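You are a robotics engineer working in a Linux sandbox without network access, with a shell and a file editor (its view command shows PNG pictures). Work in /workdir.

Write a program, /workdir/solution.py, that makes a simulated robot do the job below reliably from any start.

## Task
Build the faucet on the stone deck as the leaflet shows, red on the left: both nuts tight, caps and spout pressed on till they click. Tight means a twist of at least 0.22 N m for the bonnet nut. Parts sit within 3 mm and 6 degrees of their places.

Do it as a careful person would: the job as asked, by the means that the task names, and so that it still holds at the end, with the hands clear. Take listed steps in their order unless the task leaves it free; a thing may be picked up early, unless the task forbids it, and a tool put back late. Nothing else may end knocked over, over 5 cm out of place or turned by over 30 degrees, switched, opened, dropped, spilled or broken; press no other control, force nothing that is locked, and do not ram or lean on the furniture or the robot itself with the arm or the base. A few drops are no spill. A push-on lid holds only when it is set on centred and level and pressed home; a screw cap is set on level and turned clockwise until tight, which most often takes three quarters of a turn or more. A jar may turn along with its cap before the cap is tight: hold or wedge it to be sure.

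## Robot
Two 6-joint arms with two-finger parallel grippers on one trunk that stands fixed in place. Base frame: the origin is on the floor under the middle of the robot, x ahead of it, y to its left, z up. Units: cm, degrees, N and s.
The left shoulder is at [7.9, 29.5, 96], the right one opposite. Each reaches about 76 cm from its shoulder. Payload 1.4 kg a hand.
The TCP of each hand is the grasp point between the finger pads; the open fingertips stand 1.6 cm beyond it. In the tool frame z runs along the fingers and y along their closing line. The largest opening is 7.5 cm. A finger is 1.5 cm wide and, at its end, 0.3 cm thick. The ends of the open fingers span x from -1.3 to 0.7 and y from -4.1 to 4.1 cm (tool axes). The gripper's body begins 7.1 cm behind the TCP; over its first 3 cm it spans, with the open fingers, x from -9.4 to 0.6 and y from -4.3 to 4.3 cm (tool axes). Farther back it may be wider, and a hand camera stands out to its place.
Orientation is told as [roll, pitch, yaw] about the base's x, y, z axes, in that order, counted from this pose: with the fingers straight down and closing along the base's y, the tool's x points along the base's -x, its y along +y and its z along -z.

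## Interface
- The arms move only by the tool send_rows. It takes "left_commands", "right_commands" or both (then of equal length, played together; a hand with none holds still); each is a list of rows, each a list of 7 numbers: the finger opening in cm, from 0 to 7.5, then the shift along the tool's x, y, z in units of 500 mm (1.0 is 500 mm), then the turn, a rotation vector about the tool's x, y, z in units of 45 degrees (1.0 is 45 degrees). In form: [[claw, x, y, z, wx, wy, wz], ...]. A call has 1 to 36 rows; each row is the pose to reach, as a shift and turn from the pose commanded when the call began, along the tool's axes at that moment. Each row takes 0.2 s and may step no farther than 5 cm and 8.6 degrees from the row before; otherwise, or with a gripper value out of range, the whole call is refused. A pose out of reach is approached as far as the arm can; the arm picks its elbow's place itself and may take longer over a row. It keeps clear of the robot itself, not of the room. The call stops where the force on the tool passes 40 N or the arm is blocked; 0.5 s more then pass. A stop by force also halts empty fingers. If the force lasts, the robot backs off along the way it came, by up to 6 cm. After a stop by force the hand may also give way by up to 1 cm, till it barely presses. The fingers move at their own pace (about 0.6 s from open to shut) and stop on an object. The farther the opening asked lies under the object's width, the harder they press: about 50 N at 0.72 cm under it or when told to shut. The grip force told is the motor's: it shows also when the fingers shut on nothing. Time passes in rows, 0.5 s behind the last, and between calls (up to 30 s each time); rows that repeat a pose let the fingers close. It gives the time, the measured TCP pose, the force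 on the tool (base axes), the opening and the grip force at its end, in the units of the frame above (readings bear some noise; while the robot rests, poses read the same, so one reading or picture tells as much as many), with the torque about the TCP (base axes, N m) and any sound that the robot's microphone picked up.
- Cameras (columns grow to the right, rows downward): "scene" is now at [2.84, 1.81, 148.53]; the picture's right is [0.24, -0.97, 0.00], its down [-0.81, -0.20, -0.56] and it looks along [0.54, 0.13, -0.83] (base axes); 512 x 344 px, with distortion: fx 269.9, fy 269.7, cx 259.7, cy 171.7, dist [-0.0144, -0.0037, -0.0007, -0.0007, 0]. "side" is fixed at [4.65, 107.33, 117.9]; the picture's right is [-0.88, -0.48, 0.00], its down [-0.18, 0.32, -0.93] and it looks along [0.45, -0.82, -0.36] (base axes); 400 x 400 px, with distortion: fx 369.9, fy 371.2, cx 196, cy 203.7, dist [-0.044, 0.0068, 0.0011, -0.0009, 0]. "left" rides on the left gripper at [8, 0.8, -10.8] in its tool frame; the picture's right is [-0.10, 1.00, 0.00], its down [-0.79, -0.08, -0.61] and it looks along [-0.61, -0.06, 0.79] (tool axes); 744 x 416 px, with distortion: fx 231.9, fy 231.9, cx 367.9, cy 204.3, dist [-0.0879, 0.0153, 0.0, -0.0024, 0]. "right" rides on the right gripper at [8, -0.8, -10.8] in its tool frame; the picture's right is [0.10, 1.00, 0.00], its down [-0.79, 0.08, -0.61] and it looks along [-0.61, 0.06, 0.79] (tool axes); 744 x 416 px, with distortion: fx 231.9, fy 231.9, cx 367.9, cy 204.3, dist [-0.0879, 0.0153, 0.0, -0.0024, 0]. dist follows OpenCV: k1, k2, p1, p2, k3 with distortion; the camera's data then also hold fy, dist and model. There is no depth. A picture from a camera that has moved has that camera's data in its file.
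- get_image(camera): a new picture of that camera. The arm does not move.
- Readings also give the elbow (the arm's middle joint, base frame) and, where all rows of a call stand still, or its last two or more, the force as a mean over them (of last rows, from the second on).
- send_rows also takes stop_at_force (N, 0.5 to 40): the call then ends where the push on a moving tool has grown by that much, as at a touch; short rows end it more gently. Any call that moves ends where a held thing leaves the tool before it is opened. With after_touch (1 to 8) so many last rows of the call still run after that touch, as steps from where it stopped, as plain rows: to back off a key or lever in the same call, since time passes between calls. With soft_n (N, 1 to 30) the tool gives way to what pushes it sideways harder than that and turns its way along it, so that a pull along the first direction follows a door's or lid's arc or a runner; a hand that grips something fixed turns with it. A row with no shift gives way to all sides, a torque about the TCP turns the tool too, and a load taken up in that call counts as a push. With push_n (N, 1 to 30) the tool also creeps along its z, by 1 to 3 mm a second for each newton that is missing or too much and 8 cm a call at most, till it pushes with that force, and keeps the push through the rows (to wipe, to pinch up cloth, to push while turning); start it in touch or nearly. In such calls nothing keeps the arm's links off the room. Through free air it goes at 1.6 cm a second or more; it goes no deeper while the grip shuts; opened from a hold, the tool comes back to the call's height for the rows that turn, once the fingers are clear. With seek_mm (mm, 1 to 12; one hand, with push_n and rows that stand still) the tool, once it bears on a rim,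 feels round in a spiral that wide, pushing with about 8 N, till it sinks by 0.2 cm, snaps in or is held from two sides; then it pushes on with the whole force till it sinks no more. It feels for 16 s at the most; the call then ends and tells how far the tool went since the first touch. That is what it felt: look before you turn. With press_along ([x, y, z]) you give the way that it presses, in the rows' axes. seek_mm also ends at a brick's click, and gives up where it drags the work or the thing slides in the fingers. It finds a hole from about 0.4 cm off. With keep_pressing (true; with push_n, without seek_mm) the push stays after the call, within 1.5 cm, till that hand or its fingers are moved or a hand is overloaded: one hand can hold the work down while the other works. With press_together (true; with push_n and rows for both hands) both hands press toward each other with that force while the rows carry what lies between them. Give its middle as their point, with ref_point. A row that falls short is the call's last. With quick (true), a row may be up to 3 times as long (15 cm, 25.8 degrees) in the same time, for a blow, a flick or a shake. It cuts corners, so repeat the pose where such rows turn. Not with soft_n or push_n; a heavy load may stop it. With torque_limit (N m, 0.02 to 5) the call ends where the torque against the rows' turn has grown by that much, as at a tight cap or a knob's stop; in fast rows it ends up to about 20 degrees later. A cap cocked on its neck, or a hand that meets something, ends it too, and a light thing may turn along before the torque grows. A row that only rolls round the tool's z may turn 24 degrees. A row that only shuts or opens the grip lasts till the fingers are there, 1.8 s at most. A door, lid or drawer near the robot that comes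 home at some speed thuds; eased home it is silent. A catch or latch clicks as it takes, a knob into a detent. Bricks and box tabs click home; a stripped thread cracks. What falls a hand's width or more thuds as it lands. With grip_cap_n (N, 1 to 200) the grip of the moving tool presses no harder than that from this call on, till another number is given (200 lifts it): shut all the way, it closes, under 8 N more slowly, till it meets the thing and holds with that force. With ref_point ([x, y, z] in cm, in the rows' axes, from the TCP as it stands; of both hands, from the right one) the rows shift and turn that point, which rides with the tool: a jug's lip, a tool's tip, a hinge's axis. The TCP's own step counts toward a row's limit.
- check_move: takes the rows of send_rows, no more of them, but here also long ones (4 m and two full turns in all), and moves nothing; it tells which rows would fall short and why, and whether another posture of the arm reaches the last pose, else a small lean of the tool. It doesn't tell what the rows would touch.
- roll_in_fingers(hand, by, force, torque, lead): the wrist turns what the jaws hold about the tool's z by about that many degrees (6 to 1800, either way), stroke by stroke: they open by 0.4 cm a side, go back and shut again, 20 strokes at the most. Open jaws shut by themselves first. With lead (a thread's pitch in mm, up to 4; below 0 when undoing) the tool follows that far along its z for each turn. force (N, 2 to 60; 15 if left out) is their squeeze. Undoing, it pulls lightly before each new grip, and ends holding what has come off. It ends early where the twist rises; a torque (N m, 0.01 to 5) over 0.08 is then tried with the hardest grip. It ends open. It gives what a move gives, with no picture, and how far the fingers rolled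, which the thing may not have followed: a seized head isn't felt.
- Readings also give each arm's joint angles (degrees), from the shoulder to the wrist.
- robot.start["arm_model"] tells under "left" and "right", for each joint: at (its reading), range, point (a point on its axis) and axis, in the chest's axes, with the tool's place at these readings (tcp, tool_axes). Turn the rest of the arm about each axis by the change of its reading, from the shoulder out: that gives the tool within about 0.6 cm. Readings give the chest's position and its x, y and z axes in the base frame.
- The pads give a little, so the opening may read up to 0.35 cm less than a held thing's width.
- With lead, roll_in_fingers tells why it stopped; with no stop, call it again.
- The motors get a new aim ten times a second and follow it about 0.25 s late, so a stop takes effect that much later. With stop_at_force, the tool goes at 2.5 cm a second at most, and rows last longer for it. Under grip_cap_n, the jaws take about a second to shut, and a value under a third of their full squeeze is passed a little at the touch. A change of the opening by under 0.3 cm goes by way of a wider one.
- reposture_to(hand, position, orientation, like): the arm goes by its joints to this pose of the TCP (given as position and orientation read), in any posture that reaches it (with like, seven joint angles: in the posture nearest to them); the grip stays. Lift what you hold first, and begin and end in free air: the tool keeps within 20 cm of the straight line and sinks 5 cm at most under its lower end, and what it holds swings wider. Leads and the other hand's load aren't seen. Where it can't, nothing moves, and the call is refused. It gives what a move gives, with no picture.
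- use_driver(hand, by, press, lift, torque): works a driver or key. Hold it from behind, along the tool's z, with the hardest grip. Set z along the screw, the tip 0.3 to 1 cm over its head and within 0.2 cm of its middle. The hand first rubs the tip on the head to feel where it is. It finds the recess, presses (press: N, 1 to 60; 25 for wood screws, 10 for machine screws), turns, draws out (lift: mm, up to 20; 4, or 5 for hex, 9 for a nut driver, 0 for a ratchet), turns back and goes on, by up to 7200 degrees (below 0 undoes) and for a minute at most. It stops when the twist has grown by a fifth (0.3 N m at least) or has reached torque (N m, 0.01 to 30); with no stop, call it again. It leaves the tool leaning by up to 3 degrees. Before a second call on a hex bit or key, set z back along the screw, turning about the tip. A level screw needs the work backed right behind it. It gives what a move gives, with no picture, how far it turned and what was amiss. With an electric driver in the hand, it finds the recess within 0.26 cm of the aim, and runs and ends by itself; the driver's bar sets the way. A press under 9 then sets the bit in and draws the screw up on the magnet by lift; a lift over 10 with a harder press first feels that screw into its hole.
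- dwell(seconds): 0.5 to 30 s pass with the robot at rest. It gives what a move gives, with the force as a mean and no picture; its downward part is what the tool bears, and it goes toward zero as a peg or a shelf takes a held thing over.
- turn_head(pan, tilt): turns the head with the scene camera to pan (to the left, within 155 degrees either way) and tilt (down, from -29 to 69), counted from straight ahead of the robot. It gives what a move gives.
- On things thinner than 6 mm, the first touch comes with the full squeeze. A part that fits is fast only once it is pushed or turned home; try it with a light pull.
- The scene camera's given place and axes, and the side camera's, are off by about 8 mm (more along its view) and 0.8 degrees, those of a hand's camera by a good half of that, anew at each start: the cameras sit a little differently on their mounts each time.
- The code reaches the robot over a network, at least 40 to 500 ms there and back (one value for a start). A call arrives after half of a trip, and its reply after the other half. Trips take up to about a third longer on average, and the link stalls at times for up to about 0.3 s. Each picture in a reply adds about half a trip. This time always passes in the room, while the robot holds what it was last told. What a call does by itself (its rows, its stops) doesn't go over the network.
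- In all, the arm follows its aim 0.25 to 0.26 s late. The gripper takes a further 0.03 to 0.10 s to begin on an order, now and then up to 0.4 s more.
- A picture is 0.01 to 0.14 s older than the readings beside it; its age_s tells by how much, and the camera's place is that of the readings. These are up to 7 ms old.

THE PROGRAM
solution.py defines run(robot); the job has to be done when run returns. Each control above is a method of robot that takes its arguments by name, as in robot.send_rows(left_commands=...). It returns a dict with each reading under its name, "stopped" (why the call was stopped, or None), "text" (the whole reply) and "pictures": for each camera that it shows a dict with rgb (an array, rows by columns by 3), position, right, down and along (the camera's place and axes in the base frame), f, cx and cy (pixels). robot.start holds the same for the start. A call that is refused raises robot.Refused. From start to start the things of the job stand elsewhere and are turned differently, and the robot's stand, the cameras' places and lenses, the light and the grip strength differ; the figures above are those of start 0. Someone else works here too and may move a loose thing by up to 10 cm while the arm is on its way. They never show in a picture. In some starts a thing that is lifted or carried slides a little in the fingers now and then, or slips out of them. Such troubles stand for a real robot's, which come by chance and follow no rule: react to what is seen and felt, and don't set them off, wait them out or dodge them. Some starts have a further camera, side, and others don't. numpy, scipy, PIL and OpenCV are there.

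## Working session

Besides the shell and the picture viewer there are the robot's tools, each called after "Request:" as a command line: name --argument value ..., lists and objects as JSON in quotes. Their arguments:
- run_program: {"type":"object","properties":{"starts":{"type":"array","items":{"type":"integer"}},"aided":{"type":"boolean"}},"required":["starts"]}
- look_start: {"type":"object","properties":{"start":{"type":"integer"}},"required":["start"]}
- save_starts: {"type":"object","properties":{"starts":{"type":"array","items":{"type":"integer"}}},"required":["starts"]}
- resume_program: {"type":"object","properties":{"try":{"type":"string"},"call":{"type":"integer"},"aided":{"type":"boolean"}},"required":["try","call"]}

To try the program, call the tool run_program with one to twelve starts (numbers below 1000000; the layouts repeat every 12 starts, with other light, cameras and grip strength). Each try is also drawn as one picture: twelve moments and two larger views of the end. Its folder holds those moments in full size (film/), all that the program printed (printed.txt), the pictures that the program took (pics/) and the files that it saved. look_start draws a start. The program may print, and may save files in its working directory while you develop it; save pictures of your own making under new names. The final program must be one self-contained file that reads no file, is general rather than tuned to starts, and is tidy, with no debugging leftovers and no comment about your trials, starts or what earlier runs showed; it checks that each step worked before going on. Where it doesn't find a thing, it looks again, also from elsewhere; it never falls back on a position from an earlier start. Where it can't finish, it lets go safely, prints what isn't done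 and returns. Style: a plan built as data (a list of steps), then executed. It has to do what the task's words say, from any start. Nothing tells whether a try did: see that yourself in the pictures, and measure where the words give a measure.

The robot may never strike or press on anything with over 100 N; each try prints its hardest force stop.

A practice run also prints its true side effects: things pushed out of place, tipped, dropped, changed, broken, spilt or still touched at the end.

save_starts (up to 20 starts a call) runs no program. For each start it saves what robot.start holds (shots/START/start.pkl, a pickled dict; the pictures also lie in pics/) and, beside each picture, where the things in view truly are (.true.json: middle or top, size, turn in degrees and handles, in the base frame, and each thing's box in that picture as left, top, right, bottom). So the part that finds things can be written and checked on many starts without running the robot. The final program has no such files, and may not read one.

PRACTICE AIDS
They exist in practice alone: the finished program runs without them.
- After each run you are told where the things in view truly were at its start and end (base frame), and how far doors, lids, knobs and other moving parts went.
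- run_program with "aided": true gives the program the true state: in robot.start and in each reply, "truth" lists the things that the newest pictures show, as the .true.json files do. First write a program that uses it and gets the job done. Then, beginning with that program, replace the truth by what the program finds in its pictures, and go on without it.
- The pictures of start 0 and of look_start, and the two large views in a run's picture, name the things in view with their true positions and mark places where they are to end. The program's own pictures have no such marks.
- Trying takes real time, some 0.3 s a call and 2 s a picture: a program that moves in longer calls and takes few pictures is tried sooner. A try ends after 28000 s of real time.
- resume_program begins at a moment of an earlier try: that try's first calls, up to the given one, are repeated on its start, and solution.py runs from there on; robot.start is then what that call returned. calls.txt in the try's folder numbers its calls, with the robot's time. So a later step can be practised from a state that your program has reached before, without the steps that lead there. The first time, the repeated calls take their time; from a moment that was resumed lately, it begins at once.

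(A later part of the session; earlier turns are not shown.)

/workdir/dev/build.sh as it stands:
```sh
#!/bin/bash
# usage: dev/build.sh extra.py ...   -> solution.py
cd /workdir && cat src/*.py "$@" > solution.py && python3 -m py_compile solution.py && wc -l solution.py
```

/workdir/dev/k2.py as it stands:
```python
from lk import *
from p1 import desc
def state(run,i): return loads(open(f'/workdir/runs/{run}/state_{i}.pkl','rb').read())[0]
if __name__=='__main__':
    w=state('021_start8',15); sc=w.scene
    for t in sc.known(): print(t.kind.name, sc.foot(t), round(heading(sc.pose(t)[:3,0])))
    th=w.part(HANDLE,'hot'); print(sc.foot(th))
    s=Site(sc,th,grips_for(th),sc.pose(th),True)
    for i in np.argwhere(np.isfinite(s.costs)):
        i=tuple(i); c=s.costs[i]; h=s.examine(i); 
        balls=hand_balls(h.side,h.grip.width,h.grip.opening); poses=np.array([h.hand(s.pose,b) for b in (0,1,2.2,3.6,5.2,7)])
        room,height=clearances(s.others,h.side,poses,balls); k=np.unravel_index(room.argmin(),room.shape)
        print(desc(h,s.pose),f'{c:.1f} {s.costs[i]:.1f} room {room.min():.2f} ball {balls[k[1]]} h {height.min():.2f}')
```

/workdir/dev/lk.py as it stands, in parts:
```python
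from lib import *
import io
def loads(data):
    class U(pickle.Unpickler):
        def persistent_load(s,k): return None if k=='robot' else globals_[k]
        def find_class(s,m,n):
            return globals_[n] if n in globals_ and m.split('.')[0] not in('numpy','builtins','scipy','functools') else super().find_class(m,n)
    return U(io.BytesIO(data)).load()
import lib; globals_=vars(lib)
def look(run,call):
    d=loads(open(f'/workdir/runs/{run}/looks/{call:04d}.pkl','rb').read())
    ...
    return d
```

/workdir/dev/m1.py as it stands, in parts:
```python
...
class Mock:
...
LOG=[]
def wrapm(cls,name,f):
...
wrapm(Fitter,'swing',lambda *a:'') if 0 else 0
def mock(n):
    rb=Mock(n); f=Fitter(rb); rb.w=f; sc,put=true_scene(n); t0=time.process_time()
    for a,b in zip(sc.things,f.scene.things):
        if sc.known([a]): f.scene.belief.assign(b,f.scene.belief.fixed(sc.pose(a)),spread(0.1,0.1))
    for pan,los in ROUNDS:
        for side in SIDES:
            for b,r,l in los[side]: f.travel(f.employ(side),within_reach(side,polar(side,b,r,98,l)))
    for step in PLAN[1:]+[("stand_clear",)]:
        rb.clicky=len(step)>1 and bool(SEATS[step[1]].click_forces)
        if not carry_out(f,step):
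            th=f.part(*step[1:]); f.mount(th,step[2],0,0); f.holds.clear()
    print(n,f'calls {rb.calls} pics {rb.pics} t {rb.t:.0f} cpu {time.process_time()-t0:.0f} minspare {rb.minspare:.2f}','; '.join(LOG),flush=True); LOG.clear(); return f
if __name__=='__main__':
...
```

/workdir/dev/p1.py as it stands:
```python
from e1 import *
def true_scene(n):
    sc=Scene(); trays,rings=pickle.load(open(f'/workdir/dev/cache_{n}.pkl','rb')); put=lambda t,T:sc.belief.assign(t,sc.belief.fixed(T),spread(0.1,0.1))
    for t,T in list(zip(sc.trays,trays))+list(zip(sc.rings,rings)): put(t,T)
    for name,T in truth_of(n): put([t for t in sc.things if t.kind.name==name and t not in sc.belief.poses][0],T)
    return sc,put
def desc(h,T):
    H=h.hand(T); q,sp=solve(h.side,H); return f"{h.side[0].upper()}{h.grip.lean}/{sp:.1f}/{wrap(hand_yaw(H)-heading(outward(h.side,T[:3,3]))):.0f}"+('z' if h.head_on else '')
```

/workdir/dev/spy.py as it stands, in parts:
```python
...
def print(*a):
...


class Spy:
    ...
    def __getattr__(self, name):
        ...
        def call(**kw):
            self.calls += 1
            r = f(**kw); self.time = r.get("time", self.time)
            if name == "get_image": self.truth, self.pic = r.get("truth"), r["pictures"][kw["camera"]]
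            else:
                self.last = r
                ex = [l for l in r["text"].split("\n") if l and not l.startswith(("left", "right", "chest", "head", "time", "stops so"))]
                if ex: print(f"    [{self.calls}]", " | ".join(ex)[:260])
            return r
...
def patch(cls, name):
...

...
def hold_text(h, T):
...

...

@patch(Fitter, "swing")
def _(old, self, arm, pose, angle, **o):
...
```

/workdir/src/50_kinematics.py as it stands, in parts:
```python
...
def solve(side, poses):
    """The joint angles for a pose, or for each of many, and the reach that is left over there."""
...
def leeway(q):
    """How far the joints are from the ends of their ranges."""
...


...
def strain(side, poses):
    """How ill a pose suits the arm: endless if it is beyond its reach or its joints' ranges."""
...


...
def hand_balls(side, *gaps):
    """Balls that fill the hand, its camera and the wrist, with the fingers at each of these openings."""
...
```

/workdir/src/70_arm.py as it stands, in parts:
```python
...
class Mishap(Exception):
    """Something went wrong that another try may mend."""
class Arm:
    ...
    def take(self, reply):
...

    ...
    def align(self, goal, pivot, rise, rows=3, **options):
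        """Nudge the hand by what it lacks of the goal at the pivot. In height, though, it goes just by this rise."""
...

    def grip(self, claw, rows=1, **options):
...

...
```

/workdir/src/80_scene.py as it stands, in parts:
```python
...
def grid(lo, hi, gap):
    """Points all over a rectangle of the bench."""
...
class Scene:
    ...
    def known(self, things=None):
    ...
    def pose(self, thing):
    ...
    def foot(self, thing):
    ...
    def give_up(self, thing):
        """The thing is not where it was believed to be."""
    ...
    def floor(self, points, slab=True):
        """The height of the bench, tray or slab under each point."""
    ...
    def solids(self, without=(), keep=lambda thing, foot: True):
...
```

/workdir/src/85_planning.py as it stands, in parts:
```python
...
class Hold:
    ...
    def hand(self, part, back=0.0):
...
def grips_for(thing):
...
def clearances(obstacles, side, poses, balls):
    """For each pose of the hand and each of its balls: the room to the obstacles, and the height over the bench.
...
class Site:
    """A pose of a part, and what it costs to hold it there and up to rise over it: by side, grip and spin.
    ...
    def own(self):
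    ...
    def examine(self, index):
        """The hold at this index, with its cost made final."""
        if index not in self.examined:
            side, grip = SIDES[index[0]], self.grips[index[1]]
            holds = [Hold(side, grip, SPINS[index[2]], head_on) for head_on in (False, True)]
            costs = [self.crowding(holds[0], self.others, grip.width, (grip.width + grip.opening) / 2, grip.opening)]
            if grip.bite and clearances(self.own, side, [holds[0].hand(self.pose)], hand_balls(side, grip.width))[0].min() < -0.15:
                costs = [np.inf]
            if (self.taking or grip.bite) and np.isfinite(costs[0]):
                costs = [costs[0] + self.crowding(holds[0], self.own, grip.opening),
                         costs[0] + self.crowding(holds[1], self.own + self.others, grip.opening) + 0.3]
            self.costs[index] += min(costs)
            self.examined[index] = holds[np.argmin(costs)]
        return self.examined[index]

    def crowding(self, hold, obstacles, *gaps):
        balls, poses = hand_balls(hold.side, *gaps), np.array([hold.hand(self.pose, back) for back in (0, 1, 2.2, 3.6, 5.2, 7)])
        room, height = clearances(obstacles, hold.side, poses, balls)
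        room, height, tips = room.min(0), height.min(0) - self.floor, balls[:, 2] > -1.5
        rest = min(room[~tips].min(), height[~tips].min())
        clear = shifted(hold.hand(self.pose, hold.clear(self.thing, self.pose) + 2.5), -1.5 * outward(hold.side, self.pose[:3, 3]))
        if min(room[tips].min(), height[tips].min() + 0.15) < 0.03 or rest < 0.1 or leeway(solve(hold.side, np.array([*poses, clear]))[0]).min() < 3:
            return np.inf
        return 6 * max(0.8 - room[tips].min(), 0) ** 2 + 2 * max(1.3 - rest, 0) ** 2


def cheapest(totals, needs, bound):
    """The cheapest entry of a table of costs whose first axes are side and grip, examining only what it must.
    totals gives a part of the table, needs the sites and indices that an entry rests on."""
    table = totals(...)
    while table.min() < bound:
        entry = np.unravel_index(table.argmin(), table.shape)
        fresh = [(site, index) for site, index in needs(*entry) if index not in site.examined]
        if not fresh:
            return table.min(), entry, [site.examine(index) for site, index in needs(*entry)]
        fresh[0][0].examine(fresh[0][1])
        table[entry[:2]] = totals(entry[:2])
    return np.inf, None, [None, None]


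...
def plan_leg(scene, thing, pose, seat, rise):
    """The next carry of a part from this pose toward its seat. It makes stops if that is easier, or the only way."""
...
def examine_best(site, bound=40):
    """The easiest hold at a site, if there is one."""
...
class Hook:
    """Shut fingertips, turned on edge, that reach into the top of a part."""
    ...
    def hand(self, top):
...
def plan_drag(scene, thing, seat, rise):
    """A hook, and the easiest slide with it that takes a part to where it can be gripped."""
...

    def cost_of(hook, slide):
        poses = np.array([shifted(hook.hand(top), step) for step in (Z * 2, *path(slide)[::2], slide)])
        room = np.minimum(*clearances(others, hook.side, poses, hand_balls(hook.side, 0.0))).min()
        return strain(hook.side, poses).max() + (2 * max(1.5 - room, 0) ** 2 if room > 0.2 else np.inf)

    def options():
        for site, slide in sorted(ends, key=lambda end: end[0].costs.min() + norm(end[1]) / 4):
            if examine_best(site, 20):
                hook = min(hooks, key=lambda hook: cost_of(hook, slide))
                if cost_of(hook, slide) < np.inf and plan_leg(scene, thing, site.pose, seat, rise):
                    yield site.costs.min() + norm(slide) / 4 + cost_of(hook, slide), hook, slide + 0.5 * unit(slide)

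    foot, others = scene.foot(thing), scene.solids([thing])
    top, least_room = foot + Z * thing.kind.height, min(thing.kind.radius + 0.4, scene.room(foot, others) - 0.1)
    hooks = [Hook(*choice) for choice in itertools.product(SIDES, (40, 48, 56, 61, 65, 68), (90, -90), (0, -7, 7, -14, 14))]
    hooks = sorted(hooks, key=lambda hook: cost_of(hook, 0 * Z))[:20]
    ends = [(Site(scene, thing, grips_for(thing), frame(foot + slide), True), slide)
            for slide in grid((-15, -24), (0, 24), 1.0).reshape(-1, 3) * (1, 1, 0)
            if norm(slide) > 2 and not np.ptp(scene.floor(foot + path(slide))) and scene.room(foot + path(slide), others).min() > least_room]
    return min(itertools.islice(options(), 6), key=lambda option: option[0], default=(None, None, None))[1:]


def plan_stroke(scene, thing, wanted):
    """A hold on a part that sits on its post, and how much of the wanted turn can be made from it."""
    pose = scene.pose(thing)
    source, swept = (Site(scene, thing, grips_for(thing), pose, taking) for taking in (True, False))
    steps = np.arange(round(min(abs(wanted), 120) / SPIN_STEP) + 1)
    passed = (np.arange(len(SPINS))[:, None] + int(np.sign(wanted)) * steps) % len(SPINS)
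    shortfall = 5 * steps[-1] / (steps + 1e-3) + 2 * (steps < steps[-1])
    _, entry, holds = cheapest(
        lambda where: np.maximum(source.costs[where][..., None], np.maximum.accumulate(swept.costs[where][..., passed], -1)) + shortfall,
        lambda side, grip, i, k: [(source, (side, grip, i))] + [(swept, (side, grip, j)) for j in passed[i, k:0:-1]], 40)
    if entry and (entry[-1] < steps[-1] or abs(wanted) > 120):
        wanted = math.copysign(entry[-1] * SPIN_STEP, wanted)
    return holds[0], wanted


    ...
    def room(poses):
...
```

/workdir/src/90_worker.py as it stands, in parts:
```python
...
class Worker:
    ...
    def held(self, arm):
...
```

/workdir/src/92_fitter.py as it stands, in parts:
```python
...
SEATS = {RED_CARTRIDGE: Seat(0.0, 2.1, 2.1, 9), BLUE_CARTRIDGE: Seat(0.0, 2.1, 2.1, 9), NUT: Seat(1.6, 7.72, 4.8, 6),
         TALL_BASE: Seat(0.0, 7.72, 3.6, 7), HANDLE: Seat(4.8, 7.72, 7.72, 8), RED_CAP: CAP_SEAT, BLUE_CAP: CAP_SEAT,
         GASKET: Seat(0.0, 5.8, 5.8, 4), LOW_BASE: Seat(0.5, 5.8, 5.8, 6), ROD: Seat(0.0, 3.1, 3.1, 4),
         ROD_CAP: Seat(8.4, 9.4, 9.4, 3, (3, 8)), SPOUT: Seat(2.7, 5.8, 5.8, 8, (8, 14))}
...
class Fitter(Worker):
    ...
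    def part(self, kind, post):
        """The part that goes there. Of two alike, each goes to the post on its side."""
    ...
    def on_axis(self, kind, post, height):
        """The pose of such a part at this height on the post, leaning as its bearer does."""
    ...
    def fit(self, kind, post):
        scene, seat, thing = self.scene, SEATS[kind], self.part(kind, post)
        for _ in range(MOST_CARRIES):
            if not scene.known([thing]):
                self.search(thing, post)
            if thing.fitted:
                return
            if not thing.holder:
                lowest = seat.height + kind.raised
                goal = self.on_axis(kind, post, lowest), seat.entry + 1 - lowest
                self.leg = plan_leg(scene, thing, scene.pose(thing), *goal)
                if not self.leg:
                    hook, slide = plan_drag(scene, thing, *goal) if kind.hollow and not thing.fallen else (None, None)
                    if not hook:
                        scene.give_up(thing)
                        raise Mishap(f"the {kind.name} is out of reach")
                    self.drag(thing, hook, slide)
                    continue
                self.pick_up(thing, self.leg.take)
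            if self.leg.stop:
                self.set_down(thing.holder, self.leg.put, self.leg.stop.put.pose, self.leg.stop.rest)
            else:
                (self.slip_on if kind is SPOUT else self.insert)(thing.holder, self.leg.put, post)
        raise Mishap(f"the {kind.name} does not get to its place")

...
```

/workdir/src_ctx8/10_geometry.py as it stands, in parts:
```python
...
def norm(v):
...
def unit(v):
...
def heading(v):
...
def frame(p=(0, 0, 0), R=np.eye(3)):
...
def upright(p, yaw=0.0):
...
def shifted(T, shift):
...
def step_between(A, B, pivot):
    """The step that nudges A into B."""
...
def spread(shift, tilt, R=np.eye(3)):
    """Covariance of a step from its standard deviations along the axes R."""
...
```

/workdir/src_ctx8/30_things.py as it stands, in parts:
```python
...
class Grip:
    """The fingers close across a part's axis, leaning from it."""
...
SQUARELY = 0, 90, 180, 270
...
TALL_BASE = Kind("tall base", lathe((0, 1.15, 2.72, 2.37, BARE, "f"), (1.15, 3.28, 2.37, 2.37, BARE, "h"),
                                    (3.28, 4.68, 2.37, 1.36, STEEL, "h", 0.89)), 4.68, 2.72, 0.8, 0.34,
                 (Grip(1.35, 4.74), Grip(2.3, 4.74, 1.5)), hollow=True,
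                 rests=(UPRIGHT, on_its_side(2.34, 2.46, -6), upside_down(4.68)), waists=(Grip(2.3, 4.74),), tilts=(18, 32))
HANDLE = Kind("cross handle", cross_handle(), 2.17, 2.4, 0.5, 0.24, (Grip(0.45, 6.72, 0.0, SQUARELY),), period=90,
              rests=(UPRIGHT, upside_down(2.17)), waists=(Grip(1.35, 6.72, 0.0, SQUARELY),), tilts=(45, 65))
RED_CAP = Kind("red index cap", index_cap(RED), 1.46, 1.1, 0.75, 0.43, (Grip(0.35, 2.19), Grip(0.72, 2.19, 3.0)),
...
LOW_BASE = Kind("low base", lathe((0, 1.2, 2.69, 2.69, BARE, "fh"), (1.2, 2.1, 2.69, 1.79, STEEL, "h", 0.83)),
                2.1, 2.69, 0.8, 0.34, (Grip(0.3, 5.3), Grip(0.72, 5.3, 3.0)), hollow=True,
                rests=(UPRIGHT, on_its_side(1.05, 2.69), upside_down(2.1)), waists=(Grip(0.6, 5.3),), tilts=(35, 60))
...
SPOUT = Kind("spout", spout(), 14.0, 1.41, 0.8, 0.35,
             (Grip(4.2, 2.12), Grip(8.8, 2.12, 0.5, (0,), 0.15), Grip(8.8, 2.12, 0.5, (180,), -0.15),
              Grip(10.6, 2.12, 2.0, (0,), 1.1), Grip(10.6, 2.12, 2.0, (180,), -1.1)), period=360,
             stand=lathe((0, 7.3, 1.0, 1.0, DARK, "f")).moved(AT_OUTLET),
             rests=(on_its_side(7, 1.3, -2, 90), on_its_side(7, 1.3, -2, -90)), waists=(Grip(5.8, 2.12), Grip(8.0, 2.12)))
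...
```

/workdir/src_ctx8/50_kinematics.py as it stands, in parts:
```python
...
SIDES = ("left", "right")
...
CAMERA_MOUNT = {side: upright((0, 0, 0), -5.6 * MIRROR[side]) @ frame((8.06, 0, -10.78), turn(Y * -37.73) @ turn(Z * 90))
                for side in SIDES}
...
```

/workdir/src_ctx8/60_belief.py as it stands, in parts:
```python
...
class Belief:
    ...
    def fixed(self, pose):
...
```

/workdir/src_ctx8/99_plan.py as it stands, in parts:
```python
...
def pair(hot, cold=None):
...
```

```bash
cd /workdir/dev && cat > k3.py <<'E'
from k2 import *
w=state('021_start1',13); sc=w.scene
for t in sc.known():
    if not t.fitted: print(t.kind.name, sc.foot(t).round(1), round(heading(sc.pose(t)[:3,0])),end='; ')
th=w.part(TALL_BASE,'cold'); foot=sc.foot(th); others=sc.solids([th]); top=foot+Z*4.68
print('\n',foot, sc.room(foot,others))
R=[]
for c in itertools.product(SIDES,(40,48,56,61,65,68,72,76,80),(90,-90,0,45,-45),(0,-7,7,-14,14,-21,21)):
    h=Hook(*c); P=np.array([shifted(h.hand(top),Z*2),h.hand(top)]); room,ht=clearances(others,h.side,P,hand_balls(h.side,0.0))
    R.append((strain(h.side,P).max(),solve(h.side,P)[1].min(),room.min(),ht.min(),c))
for r in sorted([r for r in R if min(r[2:4])>0.2],key=lambda r:-r[1])[:14]: print(np.round(r[:4],2),r[4])
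t0=time.process_time(); print(plan_drag(sc,th,w.on_axis(TALL_BASE,'cold',0),8.72),time.process_time()-t0)
g=grid((-15,-24),(0,24),1.0)
least_room=min(3.12,sc.room(foot,others)-0.1)
for row in g[::-1]:
    s=''
    for sl in row*(1,1,0):
        path=np.linspace(0*Z,sl,math.ceil(norm(sl))+1)
        if np.ptp(sc.floor(foot+path)): s+='f'
        elif sc.room(foot+path,others).min()<=least_room: s+='x'
        else: s+='G' if examine_best(Site(sc,th,grips_for(th),frame(foot+sl),True),20) else '.'
    if '.' in s or 'G' in s: print(f'{row[0,1]:4.0f}',s)
E
python3 k3.py
```

```text
deck [60.8 16.5 73.9] 2; tray [ 55.1 -14.4  74.1] 2; tray [51.  52.2 74. ] 1; empty holder [61.4 46.5 74.3] 11; empty holder [65.1 -8.  74.3] 9; tall base [75.7 -3.9 73.9] 3; cross handle [40.3 20.3 74. ] 77; cross handle [47.1 45.9 74.4] 57; red index cap [51.5 61.7 74.4] 7; blue index cap [ 45.  -20.8  74.6] 6; gasket [61.  58.  75.1] -11; low base [38.8 60.7 74.4] 2; lift rod [ 51.  -21.1  74.5] 21; white rod cap [ 44.7 -36.4  74.1] 14; spout [ 66.9 -19.9  74.3] 2; 
 [75.71 -3.89 73.89] 4.939454013791021
[3.01 2.9  0.86 2.42] ('right', 76, -90, 14)
[3.05 2.83 0.37 1.69] ('right', 80, -90, 14)
[3.11 2.79 1.13 3.16] ('right', 72, -90, 14)
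[3.31 2.74 1.11 2.42] ('right', 76, -90, 21)
[3.35 2.66 0.37 1.69] ('right', 80, -90, 21)
[3.42 2.63 1.82 3.16] ('right', 72, -90, 21)
[3.38 2.49 1.02 3.9 ] ('right', 68, -90, 14)
[3.73 2.33 2.16 3.9 ] ('right', 68, -90, 21)
[3.47 2.29 0.45 3.9 ] ('right', 68, 90, -7)
[3.78 2.14 1.31 4.42] ('right', 65, -90, 14)
[3.03 2.12 0.68 0.41] ('right', 76, -45, 0)
[4.19 1.99 2.33 4.42] ('right', 65, -90, 21)
[3.94 1.94 1.06 4.42] ('right', 65, 90, -7)
[4.21 1.75 0.44 3.9 ] ('right', 68, 90, 0)
(None, None) 29.860169435000003
  23 fffffffxxx.....
  22 fffffffxxx.....
  21 fffffffxxx.....
  20 fffffffxxx.....
  19 fffffffxxx.....
  18 fffffffxxx.....
  17 fffffffxxx.....
  16 fffffffxxx.....
  15 fffffffxxx.....
  14 fffffffxxx.....
  13 fffffffxxx.....
  12 fffffffxxx.....
  11 fffffffxxx.....
  10 fffffffxxxx....
   9 fffffffxxxx....
   8 fffffffxxxxx...
   7 fffffffxxxxx...
   6 fffffffxxxxxx..
   5 ffffffffxxxxx..
   4 ffffxxxxxxxxxx.
   3 fffffffxxxxxxx.
   2 ffffffffffxxxx.
   1 fffffffffffxxx.
   0 fffffffffffxxx.
  -1 fffffffffffxxx.
  -2 fffffffffffxxx.
  -3 fffffffffffxxx.
  -4 fffffffffffxxx.
  -5 fffffffffffxxxG
  -6 fffffffffffxxxG
  -7 fffffffffffxxxG
  -8 fffffffffffxxxG
  -9 fffffffffffxxxG
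 -10 fffffffffffxxx.
 -11 fffffffffffxxx.
 -12 fffffffffffxxx.
 -13 fffffffffffxxx.
 -14 fffffffffffxxx.
 -15 fffffffffffxxx.
 -16 fffffffffffxxx.
 -17 fffffffffffxxx.
 -18 fffffffffffxxx.
 -19 fffffffffffxxxG
 -20 fffffffffffxxxG
 -21 fffffffffffxxxG
```

```bash
cd /workdir/dev && cat > k4.py <<'E'
from k2 import *
w=state('021_start1',13); sc=w.scene
th=w.part(TALL_BASE,'cold'); foot=sc.foot(th); others=sc.solids([th]); top=foot+Z*4.68
path=lambda slide: np.linspace(0 * Z, slide, math.ceil(norm(slide)) + 1)
for sl in [(-1,-5,0),(-1,-7,0),(-1,-9,0),(-1.4,-5,0),(-1,-20,0)]:
    slide=np.array(sl,float); site=Site(sc,th,grips_for(th),frame(foot+slide),True); h=examine_best(site,20)
    leg=plan_leg(sc,th,site.pose,w.on_axis(TALL_BASE,'cold',0),8.72)
    print(sl,h and (h.grip.tip,desc(h,site.pose)),site.costs.min(),leg and (leg.cost,leg.stop and leg.stop.put.pose[:3,3]))
    R=[]
    for c in itertools.product(SIDES,(56,61,65,68,72,76),(90,-90,-45,45,-65,65),(0,-7,7,-14,14,-21,21)):
        hk=Hook(*c); P=np.array([shifted(hk.hand(top),s) for s in (Z*2,*path(slide)[::2],slide)]); room=np.minimum(*clearances(others,hk.side,P,hand_balls(hk.side,0.0))).min()
        if np.isfinite(strain(hk.side,P).max()): R.append((round(room,1),round(solve(hk.side,P)[1].min(),1),c[1:]))
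    print('   ',[(float(a),float(b),c) for a,b,c in sorted(R)[::-1][:6]])
E
python3 k4.py
```

```text
(-1, -5, 0) (2.3, 'R60/0.9/-2') 13.884922124474222 (np.float64(17.065399592882983), None)
    [(0.5, 1.0, (72, -45, -7)), (0.4, 1.5, (76, -45, -7)), (0.3, 1.4, (61, 90, -21)), (0.0, 2.0, (65, 90, -21)), (-0.0, 1.4, (68, 45, -7)), (-0.1, 1.0, (68, -45, 0))]
(-1, -7, 0) (2.3, 'R60/1.5/-1') 11.21070587086376 (np.float64(14.391183339272523), None)
    [(0.5, 1.0, (72, -45, -7)), (0.4, 1.5, (76, -45, -7)), (-0.3, 1.0, (68, -45, 0)), (-0.6, 1.7, (72, -45, 0)), (-0.7, 2.1, (76, -45, 0)), (-0.7, 1.0, (72, -65, -7))]
(-1, -9, 0) (2.3, 'R60/1.9/-6') 10.347929406239256 (np.float64(13.528406874648017), None)
    [(0.4, 1.0, (72, -45, -7)), (0.3, 1.5, (76, -45, -7)), (-0.4, 1.0, (68, -45, 0)), (-0.7, 2.1, (76, -45, 0)), (-0.7, 1.7, (72, -45, 0)), (-0.7, 1.0, (72, -65, -7))]
(-1.4, -5, 0) (2.3, 'R60/1.3/-2') 11.836687803156824 (np.float64(15.017165271565585), None)
    [(0.5, 1.0, (72, -45, -7)), (0.4, 1.5, (76, -45, -7)), (0.3, 1.4, (61, 90, -21)), (0.0, 2.0, (65, 90, -21)), (0.0, 1.4, (68, 45, -7)), (0.0, 1.0, (68, -45, 0))]
(-1, -20, 0) (2.3, 'R56/1.1/25') 8.960296324462035 (np.float64(12.563639545055583), None)
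    [(-3.6, 2.6, (76, 65, -7)), (-3.6, 1.8, (68, 65, -21)), (-3.6, 1.4, (76, -65, -7)), (-3.6, 1.3, (76, -90, -7)), (-3.6, 1.0, (72, -65, -7)), (-3.7, 2.7, (76, 90, -7))]
```

```bash
cd /workdir && python3 - <<'E'
def sub(path, old, new, count=1):
    s = open(path).read(); assert old in s, (path, old); open(path, 'w').write(s.replace(old, new, count))
def cut(path, a, b, new):
    s = open(path).read(); i = s.index(a); j = s.index(b, i) if b else len(s); open(path, 'w').write(s[:i] + new + s[j:])
sub('src/30_things.py', '(Grip(1.35, 4.74), Grip(2.3, 4.74, 1.5))', '(Grip(1.35, 4.74), Grip(2.3, 4.74, 1.5), Grip(2.3, 4.74, 3.0, short=0.5))')
sub('src/30_things.py', '(Grip(0.3, 5.3), Grip(0.72, 5.3, 3.0))', '(Grip(0.3, 5.3), Grip(0.72, 5.3, 3.0), Grip(0.6, 5.3, 4.5, short=0.45))')
sub('src/30_things.py', '''0.5, 0.24, (Grip(0.45, 6.72, 0.0, SQUARELY),), period=90,''', '''0.5, 0.24,
              (Grip(0.45, 6.72, 0.0, SQUARELY), Grip(1.15, 6.72, 3.0, SQUARELY)), period=90,''')
cut('src/85_planning.py', '''    def cost_of(hook, slide):''', '''def plan_stroke''', '''    def cost_of(hook, slide):
        poses = np.array([shifted(hook.hand(top), step) for step in (Z * 2, *path(slide)[::2], slide)])
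        cost = strain(hook.side, poses).max() + max(hook.lean - 60, 0) / 8 + (90 - abs(hook.roll)) / 30
        room = np.minimum(*clearances(others, hook.side, poses, hand_balls(hook.side, 0.0))).min() if cost < np.inf else 0
        return cost + 2 * max(1.5 - room, 0) ** 2 if room > 0.1 else np.inf

    def options():
        for site, slide in sorted(ends, key=lambda end: end[0].costs.min() + norm(end[1]) / 4):
            if examine_best(site, 20):
                cost, hook = min(((cost_of(hook, slide), hook) for hook in hooks), key=lambda pair: pair[0], default=(np.inf, None))
                if cost < np.inf and plan_leg(scene, thing, site.pose, seat, rise):
                    yield site.costs.min() + norm(slide) / 4 + cost, hook, slide + 0.5 * unit(slide)

    foot = scene.foot(thing)
    others = scene.solids([thing], lambda other, place: norm(place - foot) < 45)
    top, least_room = foot + Z * thing.kind.height, min(thing.kind.radius + 0.2, scene.room(foot, others) - 0.1)
    choices = itertools.product(SIDES, (45, 55, 61, 65, 69, 74), (90, -90, 50, -50), range(-21, 22, 7))
    hooks = [hook for hook in itertools.starmap(Hook, choices) if cost_of(hook, 0 * Z) < np.inf]
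    slides = [np.array([x, y, 0.0]) for x in (*np.arange(-0.5, -3, -0.5), *range(-3, -16, -1)) for y in range(-24, 24)]
    ends = [(Site(scene, thing, grips_for(thing), frame(foot + slide), True), slide) for slide in slides
            if norm(slide) > 2 and not np.ptp(scene.floor(foot + path(slide))) and scene.room(foot + path(slide), others).min() > least_room]
    return min(itertools.islice(options(), 8), key=lambda option: option[0], default=(None, None, None))[1:]


''')
sub('src/92_fitter.py', '''                        scene.give_up(thing)
                        raise Mishap(f"the {kind.name} is out of reach")''', '''                        (scene.give_up if thing.fallen else scene.forget)(thing)
                        raise Mishap(f"the {kind.name} is out of reach")''')
cut('src/85_planning.py', '''        if min(room[tips].min(), height[tips].min() + 0.15) < 0.03''', '''def cheapest''', '''        if room[tips].min() < 0.03 - brush or height[tips].min() < -0.12 or rest < 0.1 - brush:
            return np.inf
        if leeway(solve(hold.side, np.array([*poses, clear]))[0]).min() < 3:
            return np.inf
        return 6 * max(0.8 - room[tips].min(), 0) ** 2 + 2 * max(1.3 - rest, 0) ** 2 + 8 * (min(room[tips].min(), rest) < 0.03)


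''')
sub('src/85_planning.py', '''    def crowding(self, hold, obstacles, *gaps):
''', '''    def crowding(self, hold, obstacles, *gaps, brush=0.0):
        """What the want of room costs. As a last resort the hand may brush the obstacles by so much."""
''')
sub('src/85_planning.py', '''(grip.width + grip.opening) / 2, grip.opening)]''', '''(grip.width + grip.opening) / 2, grip.opening, brush=0.25)]''')
E
cd dev && cat > k5.py <<'E'
from k2 import *
for run,i,kind,post in [('021_start8',15,HANDLE,'hot'),('021_start1',13,TALL_BASE,'cold'),('021_start11',13,TALL_BASE,'cold'),('021_start11',27,LOW_BASE,'shank')]:
    w=state(run,i); sc=w.scene; th=w.part(kind,post); t0=time.process_time(); seat=SEATS[kind]; goal=w.on_axis(kind,post,seat.height),seat.entry+1-seat.height
    leg=plan_leg(sc,th,sc.pose(th),*goal)
    print(run,kind.name,sc.foot(th),leg and (leg.cost,leg.take.grip,desc(leg.take,sc.pose(th))), None if leg else plan_drag(sc,th,*goal),f'{time.process_time()-t0:.0f}s',flush=True)
E
python3 k5.py
```

```text
021_start8 cross handle [63.42 38.92 74.36] (np.float64(6.677946068320465), Grip(tip=1.15, width=6.72, cost=3.0, spins=(0, 90, 180, 270), short=0.0, lean=41, bite=0.0), 'L41/7.2/-27') None 0s
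021_start1 tall base [75.71 -3.89 73.89] None (Hook(side='right', lean=74, roll=-50, aside=-7), array([-1.6 , -7.49,  0.  ])) 63s
021_start11 tall base [70.03 15.22 73.89] None (Hook(side='left', lean=45, roll=-90, aside=-14), array([-3.5,  0. ,  0. ])) 60s
021_start11 low base [74.91 53.35 73.69] None (Hook(side='left', lean=61, roll=-90, aside=14), array([ -2.62, -10.49,   0.  ])) 7s
```

```bash
cd /workdir/dev && python3 - <<'E'
s=open('m1.py').read()
s=s.replace("def mock(n):\n    rb=Mock(n); f=Fitter(rb); rb.w=f; sc,put=true_scene(n); t0=time.process_time()",
"def mock(seed):\n    n=seed%12; rb=Mock(n); f=Fitter(rb); rb.w=f; sc,put=true_scene(n); t0=time.process_time(); rng=np.random.default_rng(seed); k=seed>=12\n    G=upright(k*rng.normal(0,1,3)*(.6,.6,0),k*rng.normal(0,1.0)); own=lambda:upright(k*rng.normal(0,1,3)*(.15,.15,.07),k*rng.normal(0,1))")
s=s.replace("f.scene.belief.fixed(sc.pose(a)),spread(0.1,0.1))\n    for pan","f.scene.belief.fixed(G@sc.pose(a)@own()),spread(0.1,0.1))\n    for pan")
s=s.replace("print(n,f'calls","print(seed,n,f'calls")
s=s.replace("def mock(seed)","""_pw=plan_watch
def pw(o,side,points):
    r=_pw(o,side,points); e=[points[0]-(p@CAMERA_MOUNT[side])[:3,3] for p in r]; LOG.append('watch '+side[0]+' '+' '.join(f'{norm(v):.0f}@{heading(v):.0f}/{np.degrees(np.arcsin(-v[2]/norm(v))):.0f}' for v in e)); return r
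import lib; lib.plan_watch=pw
wrapm(Fitter,'slip_on',lambda w,a,h,p:f'spout {h.grip.tip} {desc(h,w.on_axis(SPOUT,p,2.7))}')
def mock(seed)""")
open('m1.py','w').write(s)
E
(python3 m1.py 0 5 > /tmp/m_a.txt 2>&1 & python3 m1.py 4 9 > /tmp/m_b.txt 2>&1; wait; cat /tmp/m_a.txt /tmp/m_b.txt)
```

```text
0 0 calls 515 pics 126 t 1118 cpu 18 minspare 2.02 spout 10.6 L78/26.5/2; watch r 43@13/5 32@77/6
5 5 calls 551 pics 135 t 1194 cpu 34 minspare 2.02 spout 10.6 R78/5.6/-6; watch l 22@-8/20 21@-61/9
4 4 calls 521 pics 126 t 1162 cpu 23 minspare 1.81 spout 10.6 R78/3.6/-41; watch l 31@-28/14 23@-78/19
9 9 calls 540 pics 130 t 1259 cpu 24 minspare 0.95 wrc relay(11); spout 10.6 R78/5.2/-27; watch l 32@-19/14 29@-69/15
```

```bash
cd /workdir && python3 - <<'E'
s=open('dev/spy.py').read()
s=s.replace('''@patch(Fitter, "swing")''','''@patch(Fitter, "slip_on")
def _(old, self, arm, hold, post):
    print(f"  slip_on", hold_text(hold, self.on_axis(self.held(arm).kind, post, SEATS[self.held(arm).kind].height))); return old(self, arm, hold, post)

@patch(Arm, "align")
def _(old, self, goal, pivot, rise, *a, **o):
    before = step_between(self.hand().pose, goal, pivot); r = old(self, goal, pivot, rise, *a, **o)
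    print(f"    align[{self.robot.calls}] {o.get('push_n', '')} rise {rise:.2f} {before[:2]}{before[3:].round(0)} -> {step_between(self.hand().pose, goal, pivot).round(1)} F {self.force}")
    return r

@patch(Fitter, "swing")''')
s=s.replace('''            r = f(**kw); self.time''','''            try: r = f(**kw)
            except self.Refused as e: print(f"    [{self.calls}] REFUSED {name}: {e}"[:200]); raise
            self.time''')
open('dev/spy.py','w').write(s)
E
cat > dev/y2.py <<'E'

ONLY = lambda start, index, step: index == 0 or 27 <= index <= 36 or index in (39, 42, 43)
E
dev/build.sh dev/spy.py dev/y2.py && cd dev && (nohup python3 m1.py 13 23 20 25 35 14 15 18 19 22 > /tmp/m_a.txt 2>&1 &)
```

```text
2447 solution.py
```

Request:
run_program --starts '[3,4,11]' --aided true

```text
start 3: the program ran to its end; ended at 589 s after 212 calls; force stops 0; side effects: none; picture: runs/022_start3/film.png
truly, at the start (base frame, cm): faucet deck middle [55.0, 26.0, 80.2], turned -90.0 degrees; red cartridge middle [66.1, 25.4, 77.9], turned 153.0 degrees; tall handle base middle [40.5, 29.5, 76.3], turned 157.0 degrees; cross handle middle [38.4, 59.4, 75.5], turned 149.0 degrees; blue cartridge middle [59.8, -23.0, 77.9], turned 97.0 degrees; tall handle base middle [37.3, 11.4, 76.3], turned 6.0 degrees; cross handle middle [40.8, -26.4, 75.1], turned 37.0 degrees; spout gasket middle [60.0, 63.5, 75.5], turned -90.0 degrees; low spout base middle [43.6, 72.9, 75.1], turned -53.0 degrees; lift rod middle [45.5, -12.5, 79.1], turned -90.0 degrees; bonnet nut middle [49.1, 55.9, 75.3], turned -131.0 degrees; red index cap middle [35.4, 68.4, 75.1], turned 150.0 degrees; bonnet nut middle [56.9, -4.1, 75.3], turned 95.0 degrees; blue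 index cap middle [46.7, -8.0, 75.1], turned 152.0 degrees; gooseneck spout middle [57.3, -12.0, 81.4], turned -90.0 degrees; white rod cap middle [35.1, -11.5, 75.5], turned -132.0 degrees
truly, at the end (base frame, cm): faucet deck middle [55.0, 26.0, 80.2], turned -90.0 degrees; red cartridge middle [66.1, 25.4, 77.9], turned 153.0 degrees; tall handle base middle [40.5, 29.5, 76.3], turned 157.0 degrees; cross handle middle [38.4, 59.4, 75.5], turned 149.0 degrees; blue cartridge middle [59.8, -23.0, 77.9], turned 97.0 degrees; tall handle base middle [37.3, 11.4, 76.3], turned 6.0 degrees; cross handle middle [40.8, -26.4, 75.1], turned 37.0 degrees; spout gasket middle [60.0, 63.5, 75.5], turned -90.0 degrees; low spout base middle [54.0, 26.0, 81.7], turned -119.0 degrees; lift rod middle [58.8, 26.0, 85.3], turned -51.0 degrees; bonnet nut middle [49.1, 55.9, 75.3], turned -131.0 degrees; red index cap middle [35.4, 68.4, 75.1], turned 150.0 degrees; bonnet nut middle [57.2, -4.3, 75.3], turned 98.0 degrees; blue index cap middle [47.2, -8.8, 75.1], turned 156.0 degrees; gooseneck spout middle [58.1, -12.3, 81.4], turned -85.0 degrees; white rod cap middle [58.8, 26.0, 90.1], turned -42.0 degrees
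END [33] calls 212 t 588.6 cpu 131

start 4: the program ran to its end; ended at 599 s after 350 calls; force stops 0; side effects: none; picture: runs/022_start4/film.png
truly, at the start (base frame, cm): faucet deck middle [56.3, 16.9, 80.2], turned -87.0 degrees; red cartridge middle [70.3, 50.3, 77.9], turned 102.0 degrees; tall handle base middle [42.0, 17.9, 76.3], turned -28.0 degrees; cross handle middle [40.9, 55.2, 75.5], turned 148.0 degrees; blue cartridge middle [70.1, -15.1, 77.9], turned -106.0 degrees; tall handle base middle [32.9, 28.9, 76.3], turned 19.0 degrees; cross handle middle [37.0, 2.3, 75.1], turned -60.0 degrees; spout gasket middle [60.0, 53.5, 75.5], turned -90.0 degrees; low spout base middle [51.9, 56.7, 75.4], turned 141.0 degrees; lift rod middle [45.5, -22.5, 79.1], turned -90.0 degrees; bonnet nut middle [53.1, 46.9, 75.3], turned 126.0 degrees; red index cap middle [40.9, 64.1, 74.8], turned 173.0 degrees; bonnet nut middle [52.2, -16.5, 75.3], turned -135.0 degrees; blue index cap middle [38.5, -18.7, 75.1], turned -90.0 degrees; gooseneck spout middle [57.3, -22.0, 81.4], turned -90.0 degrees; white rod cap middle [34.4, -32.2, 75.1], turned 163.0 degrees
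truly, at the end (base frame, cm): faucet deck middle [56.3, 16.9, 80.2], turned -87.0 degrees; red cartridge middle [70.3, 50.3, 77.9], turned 102.0 degrees; tall handle base middle [42.0, 17.9, 76.3], turned -28.0 degrees; cross handle middle [40.9, 55.2, 75.5], turned 148.0 degrees; blue cartridge middle [70.1, -15.1, 77.9], turned -106.0 degrees; tall handle base middle [32.9, 28.9, 76.3], turned 19.0 degrees; cross handle middle [37.0, 2.3, 75.1], turned -60.0 degrees; spout gasket middle [60.0, 53.5, 75.5], turned -90.0 degrees; low spout base middle [55.2, 16.8, 81.6], turned 54.0 degrees; lift rod middle [60.1, 17.1, 85.3], turned -53.0 degrees; bonnet nut middle [53.1, 46.9, 75.3], turned 126.0 degrees; red index cap middle [40.9, 64.1, 74.8], turned 173.0 degrees; bonnet nut middle [49.1, -12.8, 75.3], turned -129.0 degrees; blue index cap middle [35.7, -16.4, 75.1], turned -84.0 degrees; gooseneck spout middle [51.0, 16.8, 89.6], turned -90.0 degrees; white rod cap middle [60.1, 17.1, 90.1], turned -137.0 degrees
END [35] calls 350 t 599.2 cpu 85

start 11: the program ran to its end; ended at 1866 s after 568 calls; force stops 0; side effects: none; picture: runs/022_start11/film.png
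truly, at the start (base frame, cm): faucet deck middle [56.9, 15.3, 80.2], turned -93.0 degrees; red cartridge middle [41.9, 19.5, 77.9], turned -143.0 degrees; tall handle base middle [50.1, 50.8, 76.7], turned 142.0 degrees; cross handle middle [39.9, 30.7, 75.1], turned -29.0 degrees; blue cartridge middle [50.3, -33.2, 77.9], turned -138.0 degrees; tall handle base middle [71.2, 13.6, 76.3], turned -104.0 degrees; cross handle middle [43.2, 11.9, 75.1], turned 92.0 degrees; spout gasket middle [65.0, 53.5, 75.5], turned -90.0 degrees; low spout base middle [77.1, 51.8, 75.1], turned -6.0 degrees; lift rod middle [50.5, -22.5, 79.1], turned -90.0 degrees; bonnet nut middle [61.8, 40.6, 75.3], turned 120.0 degrees; red index cap middle [42.6, 43.7, 75.1], turned -37.0 degrees; bonnet nut middle [59.0, -6.6, 75.3], turned 41.0 degrees; blue index cap middle [52.4, -15.6, 75.1], turned -112.0 degrees; gooseneck spout middle [62.3, -22.0, 81.4], turned -90.0 degrees; white rod cap middle [38.0, -21.7, 75.1], turned 36.0 degrees
truly, at the end (base frame, cm): faucet deck middle [56.9, 15.3, 80.2], turned -93.0 degrees; red cartridge middle [41.9, 19.5, 77.9], turned -143.0 degrees; tall handle base middle [50.8, 50.1, 76.7], turned 141.0 degrees; cross handle middle [39.9, 30.7, 75.1], turned -29.0 degrees; blue cartridge middle [50.3, -33.2, 77.9], turned -138.0 degrees; tall handle base middle [71.2, 13.6, 76.3], turned -104.0 degrees; cross handle middle [43.2, 11.9, 75.1], turned 92.0 degrees; spout gasket middle [65.8, 52.4, 75.5], turned -92.0 degrees; low spout base middle [55.9, 15.4, 81.7], turned -41.0 degrees; lift rod middle [60.7, 15.0, 85.3], turned -56.0 degrees; bonnet nut middle [62.3, 39.6, 75.8], turned 121.0 degrees; red index cap middle [43.1, 43.3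, 75.1], turned -39.0 degrees; bonnet nut middle [58.5, -6.6, 75.3], turned 40.0 degrees; blue index cap middle [51.7, -15.5, 75.1], turned -112.0 degrees; gooseneck spout middle [61.5, -22.3, 81.4], turned -89.0 degrees; white rod cap middle [60.7, 15.0, 90.1], turned 107.0 degrees
END [33] calls 568 t 1865.5 cpu 1525
```

```bash
cd /workdir/runs; cat /tmp/m_a.txt; f() { awk "/^STEP $2/{p=1} /^STEP $3/{p=0} p" 022_start$1/trace.txt | sed -E 's/white rod cap/wrc/; s/ +/ /g' | cut -c1-175; }; f 3 31 34 | head -60
```

```text
press_home spout shank: the left hand has no clear way
press_home spout shank: the left hand has no clear way
press_home spout shank: the left hand has no clear way
press_home spout shank: the left hand has no clear way
press_home spout shank: the left hand has no clear way
press_home spout shank: the left hand has no clear way
press_home spout shank: the left hand has no clear way
inspect: the left hand has no clear way
inspect: the left hand has no clear way
inspect: the left hand has no clear way
inspect: the left hand has no clear way
inspect: the left hand has no clear way
inspect: the left hand has no clear way
inspect: the left hand has no clear way
Traceback (most recent call last):
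  File "/workdir/dev/m1.py", line 59, in <module>
    for n in map(int,sys.argv[1:]): mock(n)
                                    ~~~~^^^
  File "/workdir/dev/m1.py", line 56, in mock
    th=f.part(*step[1:]); f.mount(th,step[2],0,0); f.holds.clear()
TypeError: Fitter.part() missing 2 required positional arguments: 'kind' and 'post'
STEP 31 fit wrc guide call 73 t 176.6 cpu 56
 approach wrc at [ 33.67 -11.75 74.51] left lean 41 tip 0.75 off -2 spare 16.3
 look[77] t:T.82 bic:T.67/.72 wrc:T.28/.30 err [ 0.02 -0.24 0.2 ] tilt 0/1
 look[79] wrc:T.28/.27 err [ 0.01 -0.23 0.23] tilt 0/1
 crept in 4, miss [-0.03 -0.01 -0.02]
 shut gap 1.62 force 59.2
 look[86] wrc:T.16/.27 err [-0.02 -0.08 0.55] tilt 9/4 deckpos [-19.4 -38.5] foot -2.7
 insert left lean 41 tip 0.75 off 4 spare 10.8
 look[89] d:F.40/.41 lr:T.38 wrc:T.37/.38 err [0.17 0.17 0.01] tilt 8/1 deckpos [ 4. -0.3] foot 13.0
 look[91] d:T.65/.65 lr:T.32 wrc:T.36/.37 err [0.18 0.11 0.04] tilt 8/2 deckpos [3.5 0. ] foot 10.1
 crept in 4, miss [ 0. -0.06 0.24]
 look[96] d:T.62/.62 lr:T.34 wrc:T.31/.33 err [ 0.24 0.09 -0.04] tilt 7/2 deckpos [3.8 0.1] foot 9.4
 crept in 1, miss [0.08 0.03 0.22]
 press[98] 3 F [-2.2 0.3 6.8] gap 1.62 foot [ 4.3 -0.09 8.4 ]
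 align[99] 3 rise 0.00 [-0.5 0.18][-0. -1. 0.] -> [-0.5 -0. -0. -0. 0.9 -0.1] F [ 5.1 -1.5 4.2]
 align[100] 3 rise 0.00 [-0.5 -0.02][ 0. 4. -0.] -> [-0.4 0. 0.2 0.1 1.7 0. ] F [-7. 0.2 4.4]
 align[101] 3 rise 0.00 [-0.43 0. ][ 3. -0. -0.] -> [-0.3 0.3 0.3 1. 0.4 -0.3] F [ 5.8 -0.9 5. ]
 align[102] 3 rise 0.00 [-0.3 0.28][-4. 0. -0.] -> [-0.1 -0.2 0.2 -1. 0.3 0. ] F [ 6.2 -1.4 5.4]
 align[103] 3 rise 0.00 [-0.16 -0.25][ 2. -3. 0.] -> [-0. 0.2 0.2 0.7 -0.7 0.2] F [ 5.8 -0.1 7.3]
 align[104] 8 rise 0.00 [-0.02 0.23][1. 1. 0.] -> [-0.3 0.1 0.4 0.1 1.8 -0.2] F [-4.1 1.3 6.8]
 align[105] 8 rise 0.00 [-0.28 0.08][ 0. 5. -0.] -> [-0.3 -0. 0.5 -0.1 1.5 -0.3] F [-6.1 0.8 8.7]
 align[106] 8 rise 0.00 [-0.35 -0.05][ 2. -1. -0.] -> [-0.3 0.1 0.4 0.7 -0.1 0. ] F [ 2.3 -1. 9.4]
 align[107] 8 rise 0.00 [-0.3 0.14][-4. -0. 0.] -> [-0.1 -0.2 0.4 -1.3 0.2 0.2] F [ 5.4 -1.7 10.4]
 align[108] 8 rise 0.00 [-0.14 -0.27][ 1. -3. 0.] -> [-0.1 0.2 0.4 0.9 -0.2 0.5] F [ 4.2 0.3 10. ]
 look[113] d:T.45/.46 lr:T.37 wrc:T.28 err [-0.13 0.15 0.2 ] tilt 2/2 deckpos [ 4. -0.2] foot 8.4
STEP 32 press_home wrc guide call 113 t 251.0 cpu 59
 approach wrc at [57.84 25.76 89.16] left lean 45 tip 0.75 off -5 spare 11.9
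 look[115] d:T.42/.42 lr:T.40 wrc:T.20 err [-0.17 0.14 0.21] tilt 2/2 deckpos [ 4. -0.2] foot 8.4
 look[117] wrc:T.29 err [-0.13 0.13 0.18] tilt 2/2 deckpos [ 4. -0.2] foot 8.4
 crept in 4, miss [-0.01 -0.03 0.13]
 shut gap 1.6 force 59.2
 [123] heard: snap
 press[123] 3 F [-8.6 0.8 4.3] gap 1.6 foot 
 look[128] d:T.54/.54 lr:T.36 wrc:T.28 err [ 0.09 -0.01 0.12] tilt 0/2 deckpos [3.8 0. ] foot 8.4
STEP 33 fit spout shank call 128 t 274.4 cpu 60
 approach spout at [ 60.23 -12.35 74.26] left lean 71 tip 10.6 off 37 spare 3.3
 look[132] s:T.44/.57 err [-1.56 0.38 -0.11] tilt 0/1 yawerr -4
 look[134] s:F.24/.21 err [-1.56 0.38 -0.11] tilt 0/1 yawerr -4
fit spout shank: the spout is not where it was
 searched[136] spout: truth [([58.1, -12.3, 81.4], 0)] (array([ 60.78, -11.97, 74.26]), '', 'err [ 0.05 0.13 -0.09] tilt 0/1 yawerr -0')
 approach spout at [ 60.78 -11.97 74.26] left lean 78 tip 10.6 off 42 spare 3.0
 look[144] s:T.53/.54 err [-0.02 0.13 -0.08] tilt 0/1 yawerr 0
 look[146] s:F.31/.36 err [-0.02 0.13 -0.08] tilt 0/1 yawerr 0
fit spout shank: the spout is not where it was
 searched[148] spout: truth [([58.1, -12.3, 81.4], 0)] (array([ 60.72, -11.94, 74.23]), '', 'err [ 0.06 0.19 -0.12] tilt 0/1 yawerr -0')
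 approach spout at [ 60.72 -11.94 74.23] left lean 78 tip 10.6 off 42 spare 3.0
 look[156] s:T.53/.52 err [ 0. 0.17 -0.11] tilt 0/1 yawerr 1
 look[158] s:F.32/.30 err [ 0. 0.17 -0.11] tilt 0/1 yawerr 1
fit spout shank: the spout is not where it was
 searched[160] spout: truth [([58.1, -12.3, 81.4], 0)] (array([ 59.29, -17.24, 74.41]), '', 'err [-0.69 -2.58 0.08] tilt 0/1 yawerr -37')
 approach spout at [ 59.29 -17.24 74.41] left lean 71 tip 10.6 off 8 spare 4.9
 look[168] s:F.16/.19 err [-0.69 -2.58 0.08] tilt 0/1 yawerr -37
fit spout shank: the spout is not where it was
 searched[170] spout: truth [([58.1, -12.3, 81.4], 0)] (array([ 60.24, -10.33, 74.46]), '', 'err [-0.21 0.94 0.1 ] tilt 0/1 yawerr 12')
 approach spout at [ 60.24 -10.33 74.46] right lean 78 tip 10.6 off -4 spare 20.3
 look[177] d:T.47 s:F.25/.17 err [-0.19 0.92 0.12] tilt 0/1 yawerr 12
fit spout shank: the spout is not where it was
 searched[179] spout: truth [([58.1, -12.3, 81.4], 0)] (array([ 56.13, -20.14, 73.98]), '', 'err [-2.22 -4.06 -0.3 ] tilt 0/1 yawerr -68')
 approach spout at [ 56.13 -20.14 73.98] left lean 71 tip 10.6 off -19 spare 4.2
 look[186] d:F.12 t:F.11 s:F.09/.11 err [-2.22 -4.06 -0.3 ] tilt 0/1 yawerr -68
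```

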